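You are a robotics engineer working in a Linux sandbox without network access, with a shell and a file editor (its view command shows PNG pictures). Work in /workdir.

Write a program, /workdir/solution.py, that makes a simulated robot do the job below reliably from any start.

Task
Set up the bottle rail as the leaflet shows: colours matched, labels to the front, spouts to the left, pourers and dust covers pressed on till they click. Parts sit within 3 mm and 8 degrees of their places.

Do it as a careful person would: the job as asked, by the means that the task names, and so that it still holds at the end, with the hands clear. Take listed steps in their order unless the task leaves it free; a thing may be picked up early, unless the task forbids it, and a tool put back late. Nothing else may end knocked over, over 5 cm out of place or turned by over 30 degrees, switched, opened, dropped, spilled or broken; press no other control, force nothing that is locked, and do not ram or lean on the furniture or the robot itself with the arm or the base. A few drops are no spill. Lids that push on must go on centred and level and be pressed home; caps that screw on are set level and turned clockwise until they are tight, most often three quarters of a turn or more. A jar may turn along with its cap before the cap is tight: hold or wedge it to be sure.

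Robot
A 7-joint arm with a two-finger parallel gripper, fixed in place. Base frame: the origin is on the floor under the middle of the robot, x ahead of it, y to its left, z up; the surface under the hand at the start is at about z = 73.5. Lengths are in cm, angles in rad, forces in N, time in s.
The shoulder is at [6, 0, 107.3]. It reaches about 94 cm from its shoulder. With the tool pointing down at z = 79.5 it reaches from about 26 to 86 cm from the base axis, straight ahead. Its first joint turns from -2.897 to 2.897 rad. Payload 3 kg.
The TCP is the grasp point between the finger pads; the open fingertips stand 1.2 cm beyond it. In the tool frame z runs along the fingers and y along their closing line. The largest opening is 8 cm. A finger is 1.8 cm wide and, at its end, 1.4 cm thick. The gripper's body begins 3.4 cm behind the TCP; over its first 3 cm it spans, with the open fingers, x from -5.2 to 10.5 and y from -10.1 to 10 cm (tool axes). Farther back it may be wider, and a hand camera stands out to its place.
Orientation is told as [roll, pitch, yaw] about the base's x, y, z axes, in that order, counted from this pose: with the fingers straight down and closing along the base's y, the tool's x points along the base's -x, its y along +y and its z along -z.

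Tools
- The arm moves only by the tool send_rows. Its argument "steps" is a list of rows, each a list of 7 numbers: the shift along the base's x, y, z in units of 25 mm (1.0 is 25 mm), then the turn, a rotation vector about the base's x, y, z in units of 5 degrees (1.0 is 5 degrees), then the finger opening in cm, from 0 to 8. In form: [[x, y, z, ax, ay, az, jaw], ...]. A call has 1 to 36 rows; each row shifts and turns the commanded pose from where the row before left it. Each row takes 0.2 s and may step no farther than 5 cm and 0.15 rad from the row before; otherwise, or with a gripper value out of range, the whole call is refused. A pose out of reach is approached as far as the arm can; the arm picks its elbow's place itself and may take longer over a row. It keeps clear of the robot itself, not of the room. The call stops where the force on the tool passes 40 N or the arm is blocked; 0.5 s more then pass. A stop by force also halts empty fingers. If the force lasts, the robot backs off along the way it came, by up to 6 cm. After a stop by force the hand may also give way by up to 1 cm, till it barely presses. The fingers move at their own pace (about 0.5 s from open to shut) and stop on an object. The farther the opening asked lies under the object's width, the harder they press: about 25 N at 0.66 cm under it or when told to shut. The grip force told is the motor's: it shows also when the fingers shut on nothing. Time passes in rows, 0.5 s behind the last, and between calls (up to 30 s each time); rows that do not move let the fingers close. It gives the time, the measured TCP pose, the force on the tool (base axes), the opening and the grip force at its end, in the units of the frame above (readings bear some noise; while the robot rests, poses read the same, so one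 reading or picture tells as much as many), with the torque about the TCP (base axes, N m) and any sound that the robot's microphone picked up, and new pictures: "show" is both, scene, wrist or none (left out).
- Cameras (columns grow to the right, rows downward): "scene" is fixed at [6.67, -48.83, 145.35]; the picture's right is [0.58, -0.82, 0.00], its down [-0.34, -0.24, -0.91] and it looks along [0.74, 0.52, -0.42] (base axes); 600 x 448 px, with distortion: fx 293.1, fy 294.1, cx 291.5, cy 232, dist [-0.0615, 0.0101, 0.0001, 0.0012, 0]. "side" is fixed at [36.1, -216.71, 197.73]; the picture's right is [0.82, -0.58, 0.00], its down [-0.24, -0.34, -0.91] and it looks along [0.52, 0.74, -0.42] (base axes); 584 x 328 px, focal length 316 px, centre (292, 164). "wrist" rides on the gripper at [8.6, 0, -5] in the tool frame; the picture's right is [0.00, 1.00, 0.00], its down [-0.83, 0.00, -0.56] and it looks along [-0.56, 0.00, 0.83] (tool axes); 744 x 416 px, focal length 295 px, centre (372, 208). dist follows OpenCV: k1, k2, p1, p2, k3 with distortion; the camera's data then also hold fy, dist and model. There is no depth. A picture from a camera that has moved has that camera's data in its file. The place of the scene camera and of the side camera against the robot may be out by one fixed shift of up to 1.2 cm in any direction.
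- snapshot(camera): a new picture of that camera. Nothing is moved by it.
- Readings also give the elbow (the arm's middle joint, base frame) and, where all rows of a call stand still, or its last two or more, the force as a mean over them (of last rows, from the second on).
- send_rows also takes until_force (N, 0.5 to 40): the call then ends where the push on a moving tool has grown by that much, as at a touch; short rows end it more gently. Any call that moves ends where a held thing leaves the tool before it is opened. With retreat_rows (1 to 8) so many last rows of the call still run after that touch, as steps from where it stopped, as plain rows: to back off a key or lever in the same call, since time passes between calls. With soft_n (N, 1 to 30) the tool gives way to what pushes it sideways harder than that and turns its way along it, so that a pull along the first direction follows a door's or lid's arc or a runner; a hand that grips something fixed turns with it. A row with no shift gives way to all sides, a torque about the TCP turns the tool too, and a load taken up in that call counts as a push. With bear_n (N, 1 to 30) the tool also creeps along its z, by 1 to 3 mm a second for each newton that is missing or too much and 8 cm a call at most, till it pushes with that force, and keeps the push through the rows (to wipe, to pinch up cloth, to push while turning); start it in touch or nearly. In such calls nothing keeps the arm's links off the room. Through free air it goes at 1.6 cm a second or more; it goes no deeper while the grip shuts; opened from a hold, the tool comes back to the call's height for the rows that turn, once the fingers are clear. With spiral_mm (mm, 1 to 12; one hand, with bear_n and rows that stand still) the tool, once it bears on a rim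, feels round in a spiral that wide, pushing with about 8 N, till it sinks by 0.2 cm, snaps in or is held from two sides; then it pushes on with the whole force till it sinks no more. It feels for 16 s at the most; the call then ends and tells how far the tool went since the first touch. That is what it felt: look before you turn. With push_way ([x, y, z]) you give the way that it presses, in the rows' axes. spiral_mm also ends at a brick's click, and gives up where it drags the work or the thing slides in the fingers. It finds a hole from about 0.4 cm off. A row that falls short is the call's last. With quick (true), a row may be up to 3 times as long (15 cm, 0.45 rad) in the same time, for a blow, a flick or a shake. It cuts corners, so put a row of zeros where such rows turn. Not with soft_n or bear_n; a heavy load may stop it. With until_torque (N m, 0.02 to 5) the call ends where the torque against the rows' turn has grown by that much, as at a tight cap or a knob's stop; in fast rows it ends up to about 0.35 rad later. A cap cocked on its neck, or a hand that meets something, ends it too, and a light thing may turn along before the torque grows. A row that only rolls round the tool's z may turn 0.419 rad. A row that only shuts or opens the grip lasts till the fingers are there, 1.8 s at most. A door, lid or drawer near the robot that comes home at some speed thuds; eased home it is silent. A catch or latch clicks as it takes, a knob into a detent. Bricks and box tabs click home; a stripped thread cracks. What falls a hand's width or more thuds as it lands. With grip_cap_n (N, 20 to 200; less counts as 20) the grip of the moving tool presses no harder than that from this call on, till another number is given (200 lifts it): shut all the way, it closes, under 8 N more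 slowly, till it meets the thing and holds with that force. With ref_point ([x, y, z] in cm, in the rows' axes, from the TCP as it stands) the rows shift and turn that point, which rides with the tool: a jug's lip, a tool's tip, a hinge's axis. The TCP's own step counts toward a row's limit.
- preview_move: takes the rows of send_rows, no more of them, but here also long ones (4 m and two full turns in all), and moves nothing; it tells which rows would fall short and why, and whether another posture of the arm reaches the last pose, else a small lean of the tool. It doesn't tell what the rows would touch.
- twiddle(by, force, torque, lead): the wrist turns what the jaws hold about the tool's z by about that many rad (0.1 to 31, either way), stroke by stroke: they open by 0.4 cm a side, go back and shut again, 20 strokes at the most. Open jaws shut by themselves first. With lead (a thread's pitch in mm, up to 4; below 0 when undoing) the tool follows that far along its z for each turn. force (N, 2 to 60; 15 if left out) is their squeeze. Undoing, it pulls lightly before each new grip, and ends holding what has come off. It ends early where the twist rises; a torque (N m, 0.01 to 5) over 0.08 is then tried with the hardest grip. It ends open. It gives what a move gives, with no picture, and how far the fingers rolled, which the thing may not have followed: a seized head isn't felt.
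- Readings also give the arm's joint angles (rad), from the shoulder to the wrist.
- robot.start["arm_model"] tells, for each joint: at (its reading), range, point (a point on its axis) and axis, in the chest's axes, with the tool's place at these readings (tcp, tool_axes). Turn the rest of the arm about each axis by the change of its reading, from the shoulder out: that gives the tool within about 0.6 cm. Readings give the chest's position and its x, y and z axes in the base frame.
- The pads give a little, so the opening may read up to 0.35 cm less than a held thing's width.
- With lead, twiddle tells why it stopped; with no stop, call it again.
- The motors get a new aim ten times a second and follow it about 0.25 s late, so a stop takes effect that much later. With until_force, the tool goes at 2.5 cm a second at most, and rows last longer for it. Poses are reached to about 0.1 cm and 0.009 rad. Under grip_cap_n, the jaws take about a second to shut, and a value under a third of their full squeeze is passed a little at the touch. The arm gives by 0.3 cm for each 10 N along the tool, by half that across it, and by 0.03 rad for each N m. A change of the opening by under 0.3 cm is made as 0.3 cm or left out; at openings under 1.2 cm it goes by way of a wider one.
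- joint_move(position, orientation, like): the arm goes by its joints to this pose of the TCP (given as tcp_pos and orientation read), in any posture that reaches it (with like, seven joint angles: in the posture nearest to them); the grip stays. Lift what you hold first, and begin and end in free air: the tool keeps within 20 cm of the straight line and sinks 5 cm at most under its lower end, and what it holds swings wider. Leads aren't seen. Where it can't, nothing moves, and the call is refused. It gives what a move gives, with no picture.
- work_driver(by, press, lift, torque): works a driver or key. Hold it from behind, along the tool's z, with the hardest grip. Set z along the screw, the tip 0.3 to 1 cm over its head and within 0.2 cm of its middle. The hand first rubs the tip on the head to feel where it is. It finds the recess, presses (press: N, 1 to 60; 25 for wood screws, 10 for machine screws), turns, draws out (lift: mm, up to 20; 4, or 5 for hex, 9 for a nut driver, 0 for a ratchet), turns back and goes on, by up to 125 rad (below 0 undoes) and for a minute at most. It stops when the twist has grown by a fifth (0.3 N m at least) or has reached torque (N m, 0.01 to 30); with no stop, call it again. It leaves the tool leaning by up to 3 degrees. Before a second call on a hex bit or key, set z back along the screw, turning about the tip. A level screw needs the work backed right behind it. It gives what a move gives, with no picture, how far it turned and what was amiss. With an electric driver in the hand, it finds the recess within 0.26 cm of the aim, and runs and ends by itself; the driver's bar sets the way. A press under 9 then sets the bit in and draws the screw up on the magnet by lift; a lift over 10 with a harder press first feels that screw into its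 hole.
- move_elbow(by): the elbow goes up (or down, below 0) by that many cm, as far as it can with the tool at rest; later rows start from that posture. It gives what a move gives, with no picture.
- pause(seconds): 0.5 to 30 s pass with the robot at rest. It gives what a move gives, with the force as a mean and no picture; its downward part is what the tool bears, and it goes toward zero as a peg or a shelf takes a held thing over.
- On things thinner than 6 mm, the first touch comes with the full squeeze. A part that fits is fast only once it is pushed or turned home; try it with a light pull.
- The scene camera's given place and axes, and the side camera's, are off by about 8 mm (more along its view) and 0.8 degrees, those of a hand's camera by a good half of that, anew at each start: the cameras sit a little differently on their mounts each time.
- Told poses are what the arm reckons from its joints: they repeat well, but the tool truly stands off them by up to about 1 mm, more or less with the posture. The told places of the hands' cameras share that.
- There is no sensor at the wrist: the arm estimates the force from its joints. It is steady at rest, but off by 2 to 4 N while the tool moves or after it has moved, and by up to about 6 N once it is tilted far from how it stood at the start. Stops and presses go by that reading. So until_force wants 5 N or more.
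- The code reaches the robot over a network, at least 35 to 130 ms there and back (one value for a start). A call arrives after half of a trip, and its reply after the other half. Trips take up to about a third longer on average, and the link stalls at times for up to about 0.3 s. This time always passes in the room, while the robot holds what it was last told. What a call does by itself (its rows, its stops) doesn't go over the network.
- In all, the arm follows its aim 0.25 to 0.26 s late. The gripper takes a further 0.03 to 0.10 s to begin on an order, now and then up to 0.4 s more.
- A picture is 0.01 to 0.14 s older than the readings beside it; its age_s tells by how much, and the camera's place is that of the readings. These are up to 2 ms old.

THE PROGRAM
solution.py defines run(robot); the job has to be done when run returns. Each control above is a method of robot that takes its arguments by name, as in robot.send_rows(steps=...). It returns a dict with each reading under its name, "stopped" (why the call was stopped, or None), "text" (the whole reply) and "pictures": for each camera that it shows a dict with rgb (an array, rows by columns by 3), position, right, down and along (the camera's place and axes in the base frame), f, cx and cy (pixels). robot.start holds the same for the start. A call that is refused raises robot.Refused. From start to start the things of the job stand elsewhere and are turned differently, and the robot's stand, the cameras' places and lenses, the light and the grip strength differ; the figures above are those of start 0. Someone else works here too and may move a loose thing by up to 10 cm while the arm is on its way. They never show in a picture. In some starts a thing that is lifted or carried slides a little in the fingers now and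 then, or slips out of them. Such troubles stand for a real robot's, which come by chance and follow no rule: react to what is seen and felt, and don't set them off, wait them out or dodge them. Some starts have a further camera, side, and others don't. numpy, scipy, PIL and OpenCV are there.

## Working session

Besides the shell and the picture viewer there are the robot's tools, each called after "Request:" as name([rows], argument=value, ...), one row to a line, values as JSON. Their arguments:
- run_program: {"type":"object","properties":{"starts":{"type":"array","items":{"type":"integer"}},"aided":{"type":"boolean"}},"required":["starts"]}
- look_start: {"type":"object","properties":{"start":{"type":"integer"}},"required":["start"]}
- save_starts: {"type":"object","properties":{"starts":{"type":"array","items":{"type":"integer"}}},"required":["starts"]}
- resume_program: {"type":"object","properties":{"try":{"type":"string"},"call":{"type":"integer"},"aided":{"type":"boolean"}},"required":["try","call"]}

Start 0 reads:
clock: 0.0
tcp_pos: [46.67, 13.3, 105.81]
orientation: [0.0, 0.0, 0.0]
wrist_force: [0.0, 0.0, 0.0]
torque: [0.0, 0.0, 0.0]
opening: 8.0
finger_force: 0.0
joint angles: [0.305, -0.346, 0.01, 2.475, 0.003, 1.012, 0.312]
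elbow: [3.09, -0.82, 139.81]
chest position: [0.01, -0.0, 107.29]
chest axes: [[1.0, 0.0, 0.0], [0.0, 1.0, 0.0], [0.0, 0.0, 1.0]]
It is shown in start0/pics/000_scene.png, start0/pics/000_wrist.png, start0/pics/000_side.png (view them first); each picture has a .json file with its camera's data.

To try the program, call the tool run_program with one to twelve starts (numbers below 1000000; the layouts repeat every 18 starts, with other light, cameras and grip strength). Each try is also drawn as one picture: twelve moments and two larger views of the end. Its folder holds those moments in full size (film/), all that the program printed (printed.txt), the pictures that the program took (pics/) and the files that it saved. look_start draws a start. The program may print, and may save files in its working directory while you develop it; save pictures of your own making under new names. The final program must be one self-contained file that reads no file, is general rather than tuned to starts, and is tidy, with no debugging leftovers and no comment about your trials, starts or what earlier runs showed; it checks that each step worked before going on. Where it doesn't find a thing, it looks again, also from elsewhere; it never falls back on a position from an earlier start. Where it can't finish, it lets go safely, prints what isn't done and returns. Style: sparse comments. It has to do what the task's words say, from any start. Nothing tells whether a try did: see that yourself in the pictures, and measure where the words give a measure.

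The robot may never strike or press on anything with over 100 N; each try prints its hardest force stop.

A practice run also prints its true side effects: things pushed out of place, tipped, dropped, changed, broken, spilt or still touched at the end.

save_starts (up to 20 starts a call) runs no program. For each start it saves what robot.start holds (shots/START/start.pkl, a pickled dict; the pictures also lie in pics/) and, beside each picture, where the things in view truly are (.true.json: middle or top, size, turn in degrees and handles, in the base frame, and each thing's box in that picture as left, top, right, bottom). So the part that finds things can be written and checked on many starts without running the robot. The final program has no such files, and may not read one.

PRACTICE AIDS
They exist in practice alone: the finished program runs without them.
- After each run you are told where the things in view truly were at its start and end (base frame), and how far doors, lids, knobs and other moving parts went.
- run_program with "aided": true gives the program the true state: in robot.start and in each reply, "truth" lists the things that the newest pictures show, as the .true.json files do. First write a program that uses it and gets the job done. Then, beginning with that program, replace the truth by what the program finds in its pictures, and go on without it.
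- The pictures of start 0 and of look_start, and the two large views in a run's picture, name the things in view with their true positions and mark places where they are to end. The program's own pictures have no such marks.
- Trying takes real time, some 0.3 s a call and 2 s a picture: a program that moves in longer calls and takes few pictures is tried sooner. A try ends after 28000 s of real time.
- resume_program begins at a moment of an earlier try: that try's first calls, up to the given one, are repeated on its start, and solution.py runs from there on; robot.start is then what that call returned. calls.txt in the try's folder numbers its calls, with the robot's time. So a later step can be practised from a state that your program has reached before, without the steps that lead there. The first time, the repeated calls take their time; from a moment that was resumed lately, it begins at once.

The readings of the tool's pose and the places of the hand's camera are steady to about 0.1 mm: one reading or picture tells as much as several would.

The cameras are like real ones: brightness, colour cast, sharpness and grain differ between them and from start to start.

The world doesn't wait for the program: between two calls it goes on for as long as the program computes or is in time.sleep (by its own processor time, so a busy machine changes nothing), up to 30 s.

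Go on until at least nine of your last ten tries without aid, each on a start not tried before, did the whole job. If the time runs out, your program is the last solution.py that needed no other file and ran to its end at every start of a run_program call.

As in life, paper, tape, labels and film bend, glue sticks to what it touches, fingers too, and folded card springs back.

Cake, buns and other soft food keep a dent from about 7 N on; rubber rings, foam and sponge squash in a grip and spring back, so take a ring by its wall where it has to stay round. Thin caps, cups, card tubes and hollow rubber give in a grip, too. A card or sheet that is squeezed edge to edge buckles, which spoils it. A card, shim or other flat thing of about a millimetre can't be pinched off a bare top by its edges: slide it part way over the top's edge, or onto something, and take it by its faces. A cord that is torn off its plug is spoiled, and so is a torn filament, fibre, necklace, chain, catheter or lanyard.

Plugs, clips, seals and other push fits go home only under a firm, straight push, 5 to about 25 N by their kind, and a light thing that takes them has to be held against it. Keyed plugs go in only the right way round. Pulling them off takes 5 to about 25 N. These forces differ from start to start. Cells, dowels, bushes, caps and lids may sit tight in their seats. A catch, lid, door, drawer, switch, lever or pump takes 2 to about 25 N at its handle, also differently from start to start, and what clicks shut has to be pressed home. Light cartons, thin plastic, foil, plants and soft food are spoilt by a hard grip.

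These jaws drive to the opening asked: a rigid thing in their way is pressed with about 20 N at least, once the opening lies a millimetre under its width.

```bash
cd /workdir; ls -laR . | head -50; cat start0/pics/*.json; nproc; python3 -V; pip list 2>/dev/null
```

```text
.:
total 16
drwxr-xr-x  4 agent agent 4096 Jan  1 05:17 .
drwxr-xr-x 22 root  root  4096 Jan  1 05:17 ..
drwxr-xr-x  2 agent agent 4096 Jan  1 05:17 pics
drwxr-xr-x  3 agent agent 4096 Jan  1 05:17 start0

./pics:
total 8
drwxr-xr-x 2 agent agent 4096 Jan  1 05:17 .
drwxr-xr-x 4 agent agent 4096 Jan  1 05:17 ..

./start0:
total 12
drwxr-xr-x 3 agent agent 4096 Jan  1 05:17 .
drwxr-xr-x 4 agent agent 4096 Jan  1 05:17 ..
drwxr-xr-x 2 agent agent 4096 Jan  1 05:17 pics

./start0/pics:
total 1244
drwxr-xr-x 2 agent agent   4096 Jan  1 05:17 .
drwxr-xr-x 3 agent agent   4096 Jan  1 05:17 ..
-rw-r--r-- 1 agent agent    274 Jan  1  1970 000_scene.json
-rw-r--r-- 1 agent agent 388246 Jan  1  1970 000_scene.png
-rw-r--r-- 1 agent agent    195 Jan  1  1970 000_side.json
-rw-r--r-- 1 agent agent 367589 Jan  1  1970 000_side.png
-rw-r--r-- 1 agent agent    193 Jan  1  1970 000_wrist.json
-rw-r--r-- 1 agent agent 495322 Jan  1  1970 000_wrist.png
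{"position": [6.67, -48.83, 145.35], "right": [0.5766, -0.8171, 0.0], "down": [-0.3417, -0.2411, -0.9083], "along": [0.7422, 0.5237, -0.4182], "f": 293.1, "cx": 291.5, "cy": 232.0, "fy": 294.1, "dist": [-0.0615, 0.0101, 0.0001, 0.0012, 0], "model": "radial", "age_s": 0.068}{"position": [36.1, -216.71, 197.73], "right": [0.8179, -0.5754, 0.0], "down": [-0.2421, -0.3441, -0.9072], "along": [0.522, 0.742, -0.4207], "f": 316.2, "cx": 292.0, "cy": 164.0, "age_s": 0.078}{"position": [38.13, 13.37, 110.7], "right": [0.0008, 1.0, -0.0001], "down": [0.8259, -0.0007, 0.5638], "along": [0.5638, -0.0005, -0.8259], "f": 294.9, "cx": 372.0, "cy": 208.0, "age_s": 0.02}2
Python 3.13.15
```

View /workdir/start0/pics/000_scene.png

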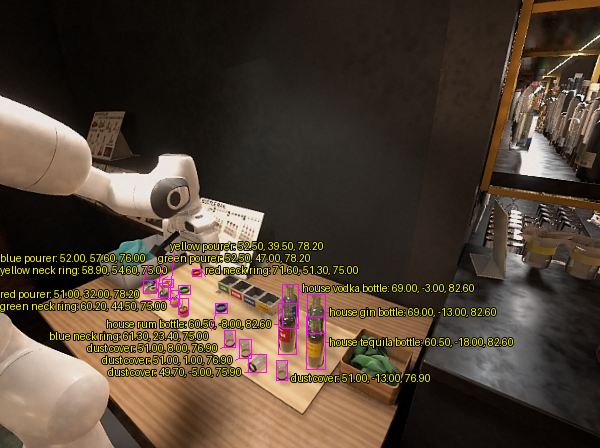

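View /workdir/start0/pics/000_wrist.png

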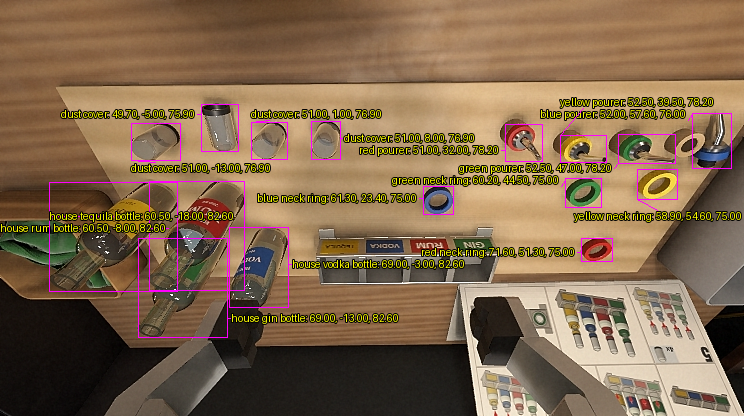

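View /workdir/start0/pics/000_side.png

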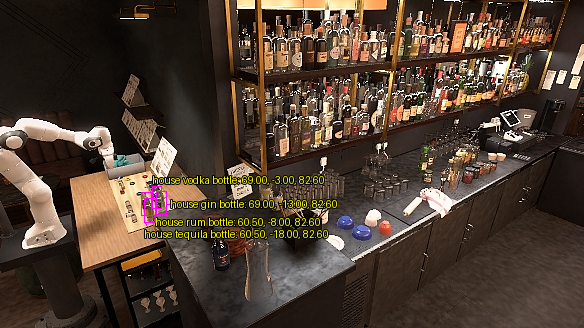

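Request:
save_starts(starts=[0,1,2,3,4,5,6,7,8,9,10,11,12,13,14,15,16,17])

```text
shots/0: start.pkl, pics/000_scene.true.json, pics/000_wrist.true.json, pics/000_side.true.json
shots/1: start.pkl, pics/000_scene.true.json, pics/000_wrist.true.json, pics/000_side.true.json
shots/2: start.pkl, pics/000_scene.true.json, pics/000_wrist.true.json, pics/000_side.true.json
shots/3: start.pkl, pics/000_scene.true.json, pics/000_wrist.true.json, pics/000_side.true.json
shots/4: start.pkl, pics/000_scene.true.json, pics/000_wrist.true.json, pics/000_side.true.json
shots/5: start.pkl, pics/000_scene.true.json, pics/000_wrist.true.json, pics/000_side.true.json
shots/6: start.pkl, pics/000_scene.true.json, pics/000_wrist.true.json, pics/000_side.true.json
shots/7: start.pkl, pics/000_scene.true.json, pics/000_wrist.true.json, pics/000_side.true.json
shots/8: start.pkl, pics/000_scene.true.json, pics/000_wrist.true.json, pics/000_side.true.json
shots/9: start.pkl, pics/000_scene.true.json, pics/000_wrist.true.json, pics/000_side.true.json
shots/10: start.pkl, pics/000_scene.true.json, pics/000_wrist.true.json, pics/000_side.true.json
shots/11: start.pkl, pics/000_scene.true.json, pics/000_wrist.true.json, pics/000_side.true.json
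shots/12: start.pkl, pics/000_scene.true.json, pics/000_wrist.true.json, pics/000_side.true.json
shots/13: start.pkl, pics/000_scene.true.json, pics/000_wrist.true.json, pics/000_side.true.json
shots/14: start.pkl, pics/000_scene.true.json, pics/000_wrist.true.json, pics/000_side.true.json
shots/15: start.pkl, pics/000_scene.true.json, pics/000_wrist.true.json, pics/000_side.true.json
shots/16: start.pkl, pics/000_scene.true.json, pics/000_wrist.true.json, pics/000_side.true.json
shots/17: start.pkl, pics/000_scene.true.json, pics/000_wrist.true.json, pics/000_side.true.json
```

```bash
cd /workdir; ls -R shots | head -40; python3 -c "
import numpy, scipy, cv2, PIL; print(numpy.__version__, scipy.__version__, cv2.__version__, PIL.__version__)"; free -g
```

```text
shots:
0
1
10
11
12
13
14
15
16
17
2
3
4
5
6
7
8
9

shots/0:
pics
start.pkl

shots/0/pics:
000_scene.json
000_scene.png
000_scene.true.json
000_side.json
000_side.png
000_side.true.json
000_wrist.json
000_wrist.png
000_wrist.true.json

shots/1:
pics
start.pkl

shots/1/pics:
2.3.5 1.16.1 4.12.0 12.3.0
               total        used        free      shared  buff/cache   available
Mem:               3           0           3           0           0           3
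Swap:              0           0           0
```

```bash
cd /workdir; cat shots/0/pics/000_wrist.true.json; echo; cat shots/0/pics/000_scene.true.json | head -c 1500; python3 -c "
import pickle
d=pickle.load(open('shots/0/start.pkl','rb'))
for k,v in d.items():
    if k=='pictures':
        for c,p in v.items(): print(c,{a:(b.shape if a=='rgb' else b) for a,b in p.items()})
    else: print(k,v)
"
```

```text
{"time_s": 0.0, "things": [{"name": "house gin bottle", "centre": [69.0, -13.0, 82.6], "size": [5.4, 5.4, 16.5], "yaw": -78.0, "tilt": 0, "foot_top_z": [74.4, 90.9], "box": [138, 238, 227, 337]}, {"name": "green neck ring", "centre": [60.2, 44.5, 75.0], "size": [4.2, 4.2, 1.2], "yaw": 33.0, "tilt": 0, "foot_top_z": [74.4, 75.6], "box": [565, 178, 601, 207]}, {"name": "house rum bottle", "centre": [60.5, -8.0, 82.6], "size": [5.4, 5.4, 16.5], "yaw": -110.0, "tilt": 0, "foot_top_z": [74.4, 90.9], "box": [149, 181, 244, 290]}, {"name": "red neck ring", "centre": [71.6, 51.3, 75.0], "size": [4.2, 4.2, 1.2], "yaw": -172.0, "tilt": 0, "foot_top_z": [74.4, 75.6], "box": [581, 238, 612, 261]}, {"name": "house vodka bottle", "centre": [69.0, -3.0, 82.6], "size": [5.4, 5.4, 16.5], "yaw": -65.0, "tilt": 0, "foot_top_z": [74.4, 90.9], "box": [229, 227, 288, 307]}, {"name": "blue neck ring", "centre": [61.3, 23.4, 75.0], "size": [4.2, 4.2, 1.2], "yaw": 58.0, "tilt": 0, "foot_top_z": [74.4, 75.6], "box": [423, 186, 453, 214]}, {"name": "house tequila bottle", "centre": [60.5, -18.0, 82.6], "size": [5.4, 5.4, 16.5], "yaw": -98.0, "tilt": 0, "foot_top_z": [74.4, 90.9], "box": [50, 182, 177, 292]}, {"name": "yellow neck ring", "centre": [58.9, 54.6, 75.0], "size": [4.2, 4.2, 1.2], "yaw": -110.0, "tilt": 0, "foot_top_z": [74.4, 75.6], "box": [637, 169, 677, 199]}, {"name": "green pourer",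 "centre": [52.5, 47.0, 78.2], "size": [3.2, 3.2, 7.2], "yaw": -50.0, "tilt": 0, "foot_top_z": [74.6, 81.8], "box": [618, 134, 675, 163]}, {"name": "dust cover", "centre": [51.0, 8.0, 76.9], "size": [3.1, 3.0, 5.1], "yaw": -90.0, "tilt": 0, "foot_top_z": [74.4, 79.5], "box": [311, 121, 340, 159]}, {"name": "red pourer", "centre": [51.0, 32.0, 78.2], "size": [3.2, 3.2, 7.2], "yaw": -150.0, "tilt": 0, "foot_top_z": [74.6, 81.8], "box": [505, 124, 542, 161]}, {"name": "dust cover", "centre": [51.0, 1.0, 76.9], "size": [3.1, 3.0, 5.1], "yaw": -90.0, "tilt": 0, "foot_top_z": [74.4, 79.5], "box": [251, 122, 287, 159]}, {"name": "blue pourer", "centre": [52.0, 57.6, 76.0], "size": [3.2, 3.2, 7.2], "yaw": -164.0, "tilt": 90, "foot_top_z": [74.4, 77.6], "box": [692, 113, 731, 168]}, {"name": "dust cover", "centre": [49.7, -5.0, 75.9], "size": [3.1, 3.0, 5.1], "yaw": 87.0, "tilt": 90, "foot_top_z": [74.4, 77.4], "box": [201, 104, 238, 151]}, {"name": "yellow pourer", "centre": [52.5, 39.5, 78.2], "size": [3.2, 3.2, 7.2], "yaw": -15.0, "tilt": 0, "foot_top_z": [74.6, 81.8], "box": [560, 135, 606, 162]}, {"name": "dust cover", "centre": [51.0, -13.0, 76.9], "size": [3.1, 3.0, 5.1], "yaw": -90.0, "tilt": 0, "foot_top_z": [74.4, 79.5], "box": [131, 123, 180, 160]}]}
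{"time_s": 0.0, "things": [{"name": "house gin bottle", "centre": [69.0, -13.0, 82.6], "size": [5.4, 5.4, 16.5], "yaw": -78.0, "tilt": 0, "foot_top_z": [74.4, 90.9], "box": [307, 294, 325, 333]}, {"name": "green neck ring", "centre": [60.2, 44.5, 75.0], "size": [4.2, 4.2, 1.2], "yaw": 33.0, "tilt": 0, "foot_top_z": [74.4, 75.6], "box": [178, 285, 190, 294]}, {"name": "house rum bottle", "centre": [60.5, -8.0, 82.6], "size": [5.4, 5.4, 16.5], "yaw": -110.0, "tilt": 0, "foot_top_z": [74.4, 90.9], "box": [278, 303, 296, 354]}, {"name": "red neck ring", "centre": [71.6, 51.3, 75.0], "size": [4.2, 4.2, 1.2], "yaw": -172.0, "tilt": 0, "foot_top_z": [74.4, 75.6], "box": [192, 269, 201, 276]}, {"name": "house vodka bottle", "centre": [69.0, -3.0, 82.6], "size": [5.4, 5.4, 16.5], "yaw": -65.0, "tilt": 0, "foot_top_z": [74.4, 90.9], "box": [282, 284, 298, 328]}, {"name": "blue neck ring", "centre": [61.3, 23.4, 75.0], "size": [4.2, 4.2, 1.2], "yaw": 58.0, "tilt": 0, "foot_top_z": [74.4, 75.6], "box": [215, 303, 227, 313]}, {"name": "house tequila bottle", "centre": [60.5, -18.0, 82.6], "size": [5.4, 5.4, 16.5], "yaw": -98.0, "tilt": 0, "foot_top_z": [74.4, 90.9], "box": [306, 317, 325, 369]}, {"name": "yellow neck ring", "centre": [58.9, 54.6, 75.0], "size": [4.2, 4.2, 1.2], "yaw": -110.0, "tilt": 0, "foot_top_z": [74.4, 75.6], "box": [162, 279, 173, 287]}, {"name": "green pourer", "centre": [52.5, 47.0, 78.2], "size": [3.2, 3.2, 7.2], "yaw": -50.0, "tilt": 0, "foot_top_z": [74.6, 81.8stopped None
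text clock: 0.0
tcp_pos: [46.67, 13.3, 105.81]
orientation: [0.0, 0.0, 0.0]
wrist_force: [0.0, 0.0, 0.0]
torque: [0.0, 0.0, 0.0]
opening: 8.0
finger_force: 0.0
joint angles: [0.305, -0.346, 0.01, 2.475, 0.003, 1.012, 0.312]
elbow: [3.09, -0.82, 139.81]
chest position: [0.01, -0.0, 107.29]
chest axes: [[1.0, 0.0, 0.0], [0.0, 1.0, 0.0], [0.0, 0.0, 1.0]]
clock 0.0
tcp_pos [46.67, 13.3, 105.81]
orientation [0.0, 0.0, 0.0]
wrist_force [0.0, 0.0, 0.0]
torque [0.0, 0.0, 0.0]
opening 8.0
finger_force 0.0
joint angles [0.305, -0.346, 0.01, 2.475, 0.003, 1.012, 0.312]
elbow [3.09, -0.82, 139.81]
chest position [0.01, -0.0, 107.29]
chest axes [[1.0, 0.0, 0.0], [0.0, 1.0, 0.0], [0.0, 0.0, 1.0]]
scene {'position': array([  6.67, -48.83, 145.35]), 'right': array([ 0.5766, -0.8171,  0.    ]), 'down': array([-0.3417, -0.2411, -0.9083]), 'along': array([ 0.7422,  0.5237, -0.4182]), 'f': 293.1, 'cx': 291.5, 'cy': 232.0, 'fy': 294.1, 'dist': array([-0.0615,  0.0101,  0.0001,  0.0012,  0.    ]), 'model': 'radial', 'age_s': 0.068, 'rgb': (448, 600, 3)}
wrist {'position': array([ 38.13,  13.37, 110.7 ]), 'right': array([ 8.e-04,  1.e+00, -1.e-04]), 'down': array([ 8.259e-01, -7.000e-04,  5.638e-01]), 'along': array([ 5.638e-01, -5.000e-04, -8.259e-01]), 'f': 294.9, 'cx': 372.0, 'cy': 208.0, 'age_s': 0.02, 'rgb': (416, 744, 3)}
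side {'position': array([  36.1 , -216.71,  197.73]), 'right': array([ 0.8179, -0.5754,  0.    ]), 'down': array([-0.2421, -0.3441, -0.9072]), 'along': array([ 0.522 ,  0.742 , -0.4207]), 'f': 316.2, 'cx': 292.0, 'cy': 164.0, 'age_s': 0.078, 'rgb': (328, 584, 3)}
arm_model {'at': [0.30473, -0.34627, 0.01082, 2.4747, 0.00401, 1.01299, 0.31259], 'range': [[-2.86234, 2.86234], [-1.72788, 1.72788], [-2.86234, 2.86234], [0.10472, 3.03687], [-2.86234, 2.86234], [-0.57596, 3.12414], [-3.64774, 2.07694]], 'point': [[6.0, 0.0, 0.0], [6.0, 0.0, 0.0], [-4.23, -3.22, 29.72], [3.15, -0.8, 32.52], [38.29, 10.59, 19.2], [38.29, 10.59, 19.2], [46.67, 13.3, 8.5]], 'axis': [[0.0, 0.0, 1.0], [-0.3001, 0.9539, 0.0], [-0.3237, -0.1019, 0.9406], [-0.3098, 0.9508, -0.0037], [0.8074, 0.261, -0.5292], [-0.3077, 0.9515, -0.0002], [0.0002, -0.0002, -1.0]], 'slides': [False, False, False, False, False, False, False], 'tcp': [46.67, 13.3, -1.5], 'tool_axes': [[-1.0, -0.0003, -0.0002], [-0.0003, 1.0, -0.0002], [0.0002, -0.0002, -1.0]]}
```

```bash
cd /workdir; mkdir -p v; python3 -c "
import cv2,numpy as np
for g in range(3):
    ims=[cv2.imread(f'shots/{i}/pics/000_wrist.png') for i in range(g*6,g*6+6)]
    print([i.shape for i in ims])
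    ims=[cv2.resize(i,(744,416)) for i in ims]
    cv2.imwrite(f'v/w{g}.png',np.vstack([np.hstack(ims[k:k+2]) for k in (0,2,4)]))
"
```

```text
[(416, 744, 3), (416, 744, 3), (416, 744, 3), (416, 744, 3), (416, 744, 3), (416, 744, 3)]
[(416, 744, 3), (416, 744, 3), (416, 744, 3), (416, 744, 3), (416, 744, 3), (416, 744, 3)]
[(416, 744, 3), (416, 744, 3), (416, 744, 3), (416, 744, 3), (416, 744, 3), (416, 744, 3)]
```

View /workdir/v/w0.png

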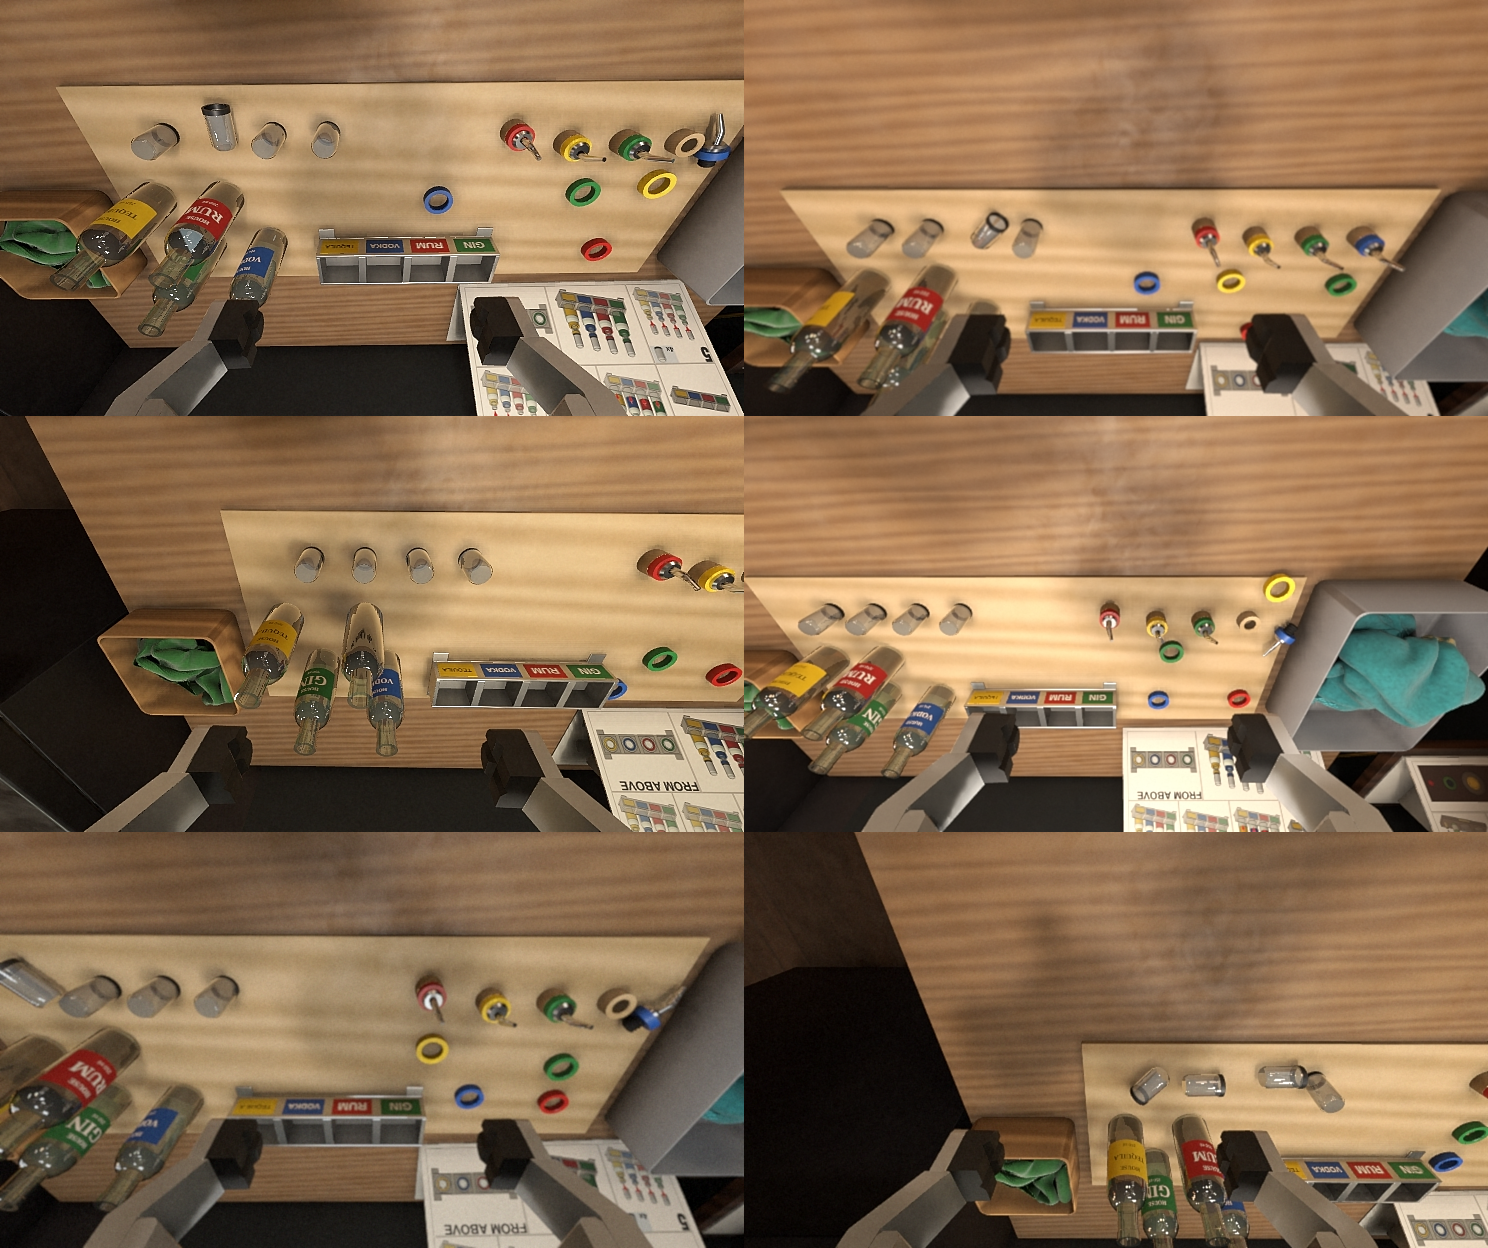

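View /workdir/v/w1.png

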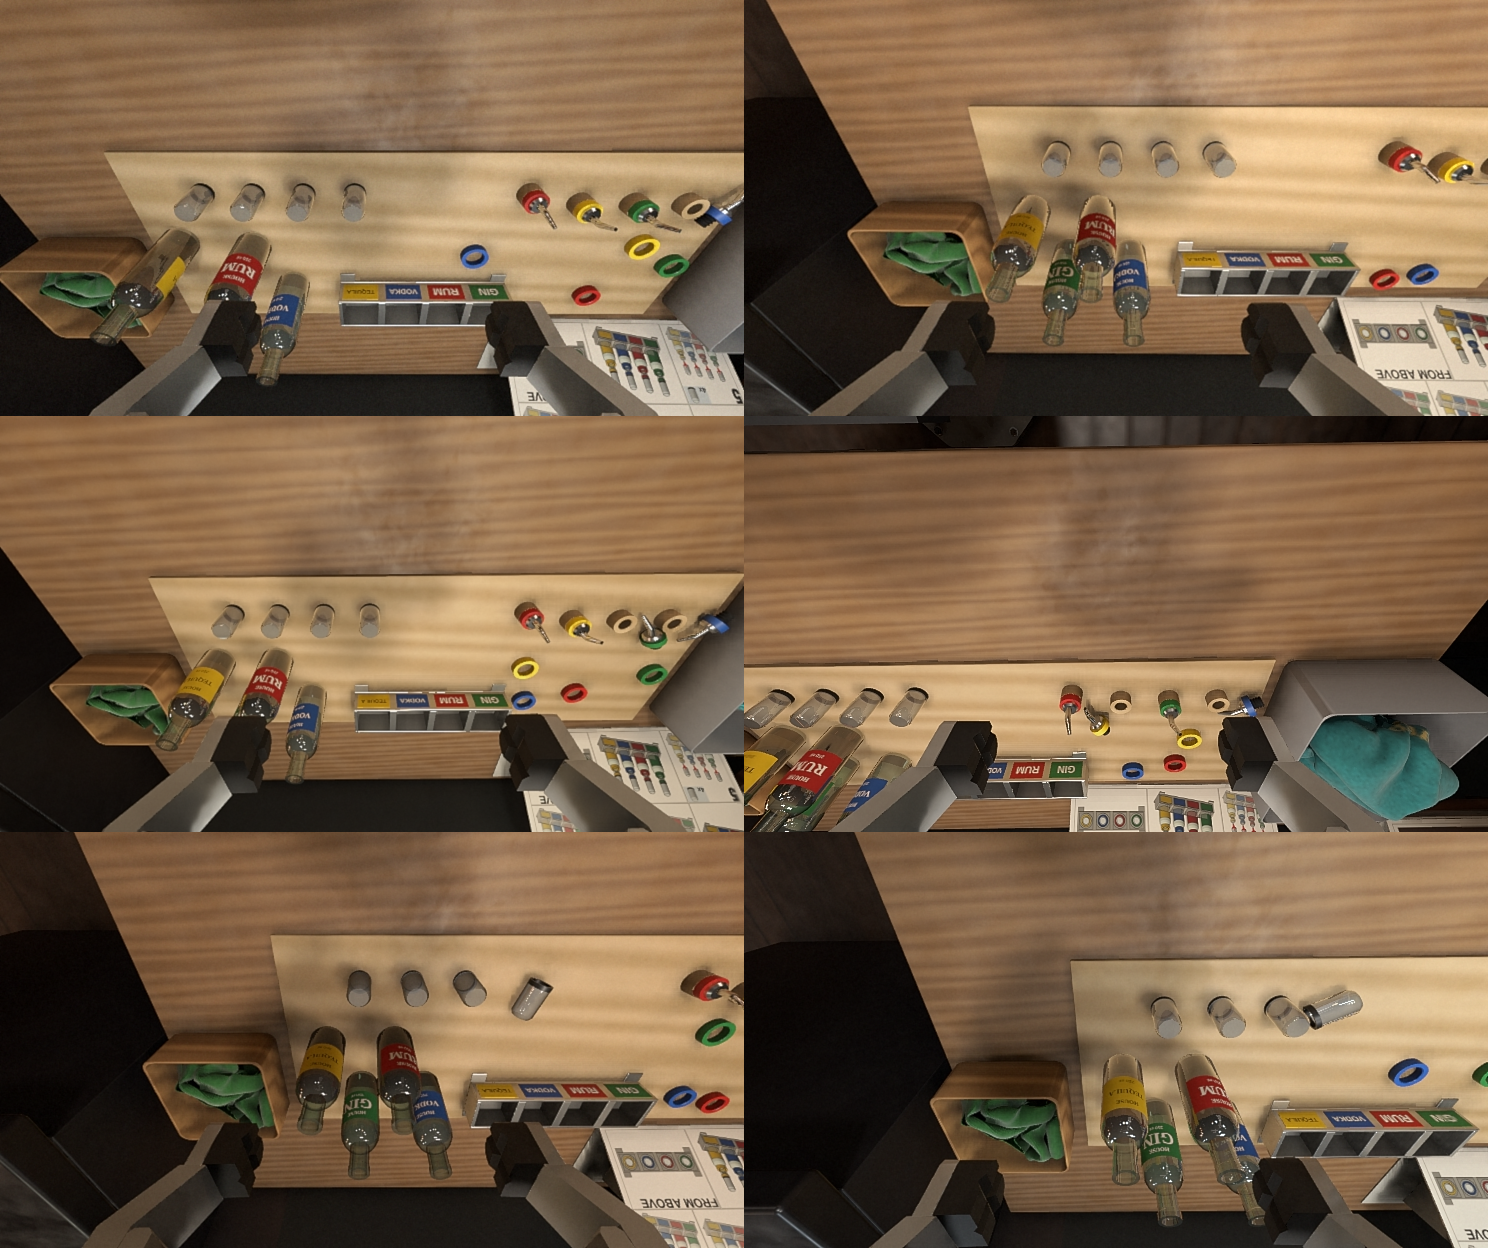

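View /workdir/v/w2.png

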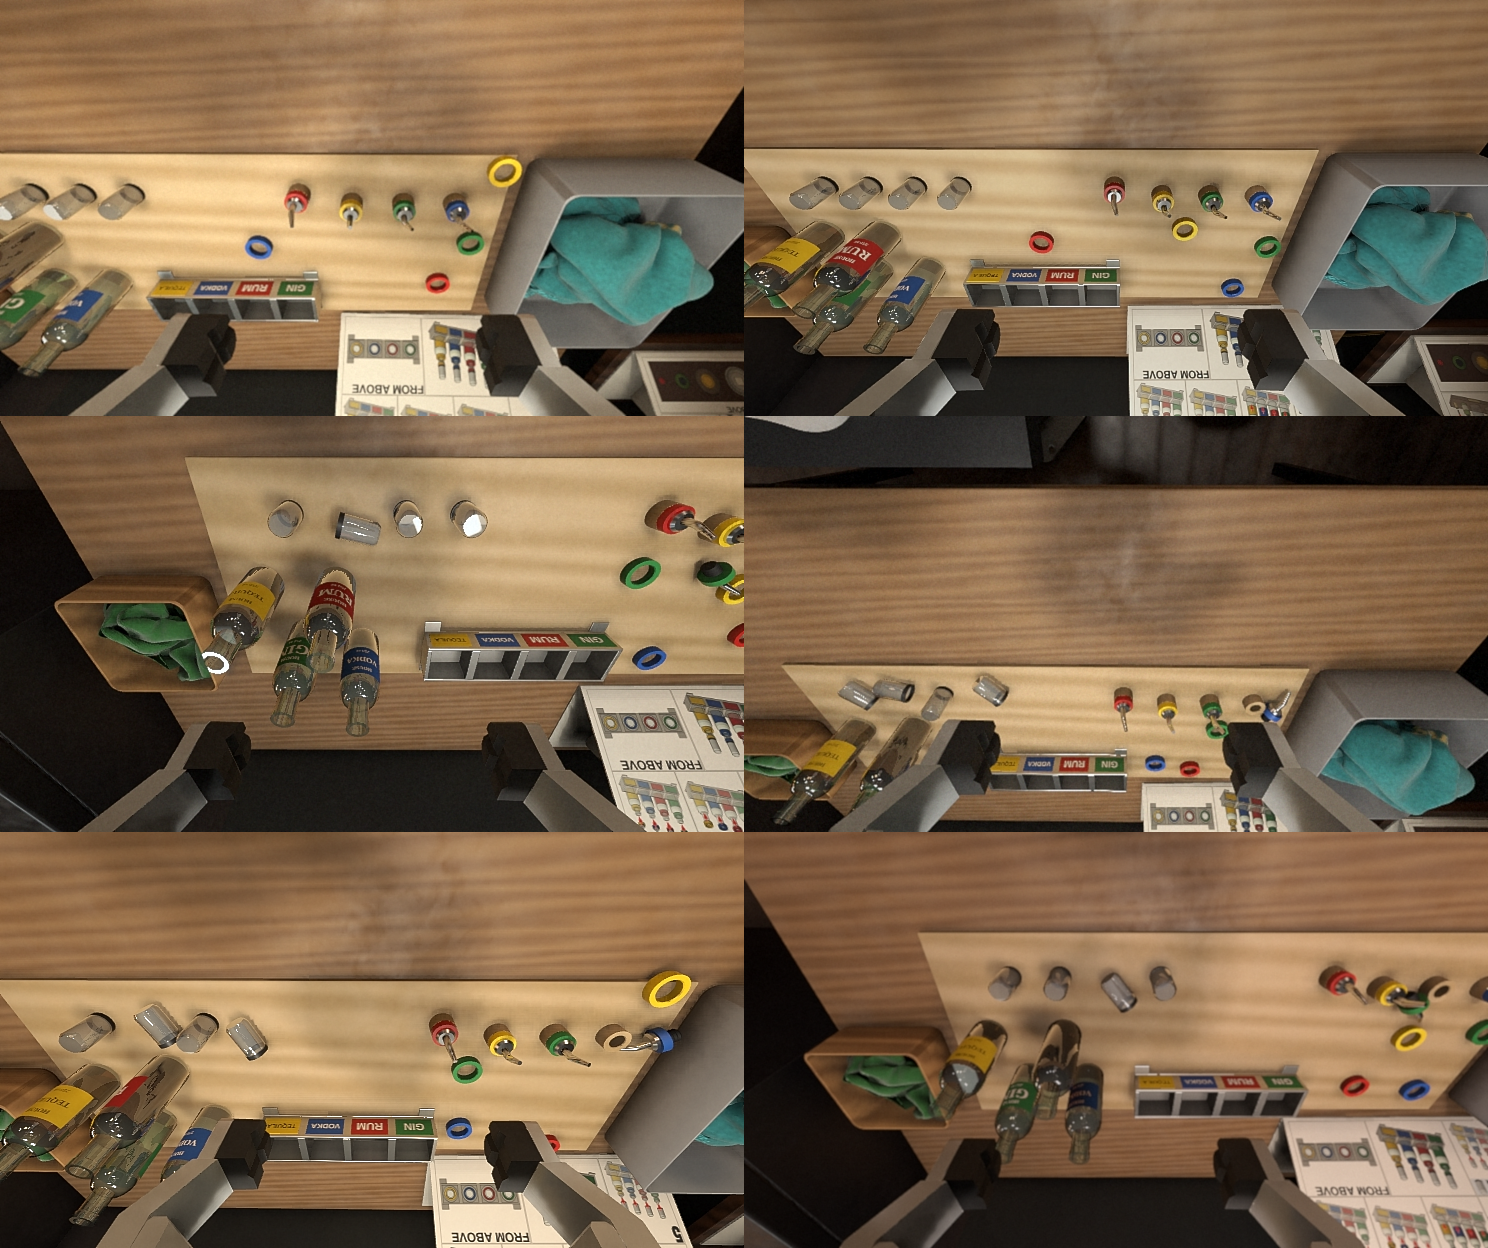

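```bash
cd /workdir; python3 -c "
import json,pickle
for s in range(18):
    d=pickle.load(open(f'shots/{s}/start.pkl','rb'))
    T={}
    for c in ('wrist','scene','side'):
        try: j=json.load(open(f'shots/{s}/pics/000_{c}.true.json'))
        except: continue
        for t in j['things']: T[(t['name'],tuple(t['centre']))]=t
    w=d['wrist']
    print('==',s,d['tcp_pos'],d['orientation'],'chest',d['chest position'],'f',w['f'],w.get('dist'),w['cx'],w['cy'],[k for k in ('scene','side') if k in d])
    print('; '.join('%s %s y%d t%d'%(k[0].replace('house ','').replace(' bottle','').replace('neck ','').replace('dust ',''),list(k[1]),T[k]['yaw'],T[k]['tilt']) for k in sorted(T)))
"
```

```text
Traceback (most recent call last):
  File "<string>", line 10, in <module>
    w=d['wrist']
      ~^^^^^^^^^
KeyError: 'wrist'
```

Request:
look_start(start=5)

```text
clock: 0.0
tcp_pos: [32.49, -29.71, 99.92]
orientation: [0.0, -0.002, -0.001]
wrist_force: [0.0, 0.0, 0.0]
torque: [0.0, 0.0, 0.0]
opening: 8.0
finger_force: 0.0
joint angles: [-0.824, -0.356, -0.019, 2.648, -0.009, 0.848, -0.834]
elbow: [3.7, 2.32, 139.78]
chest position: [-0.0, 0.01, 107.3]
chest axes: [[1.0, 0.0, 0.0], [0.0, 1.0, 0.0], [0.0, 0.0, 1.0]]
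pictures: runs/002_start5/pics/000_scene.png, runs/002_start5/pics/000_wrist.png, runs/002_start5/pics/000_side.png
```

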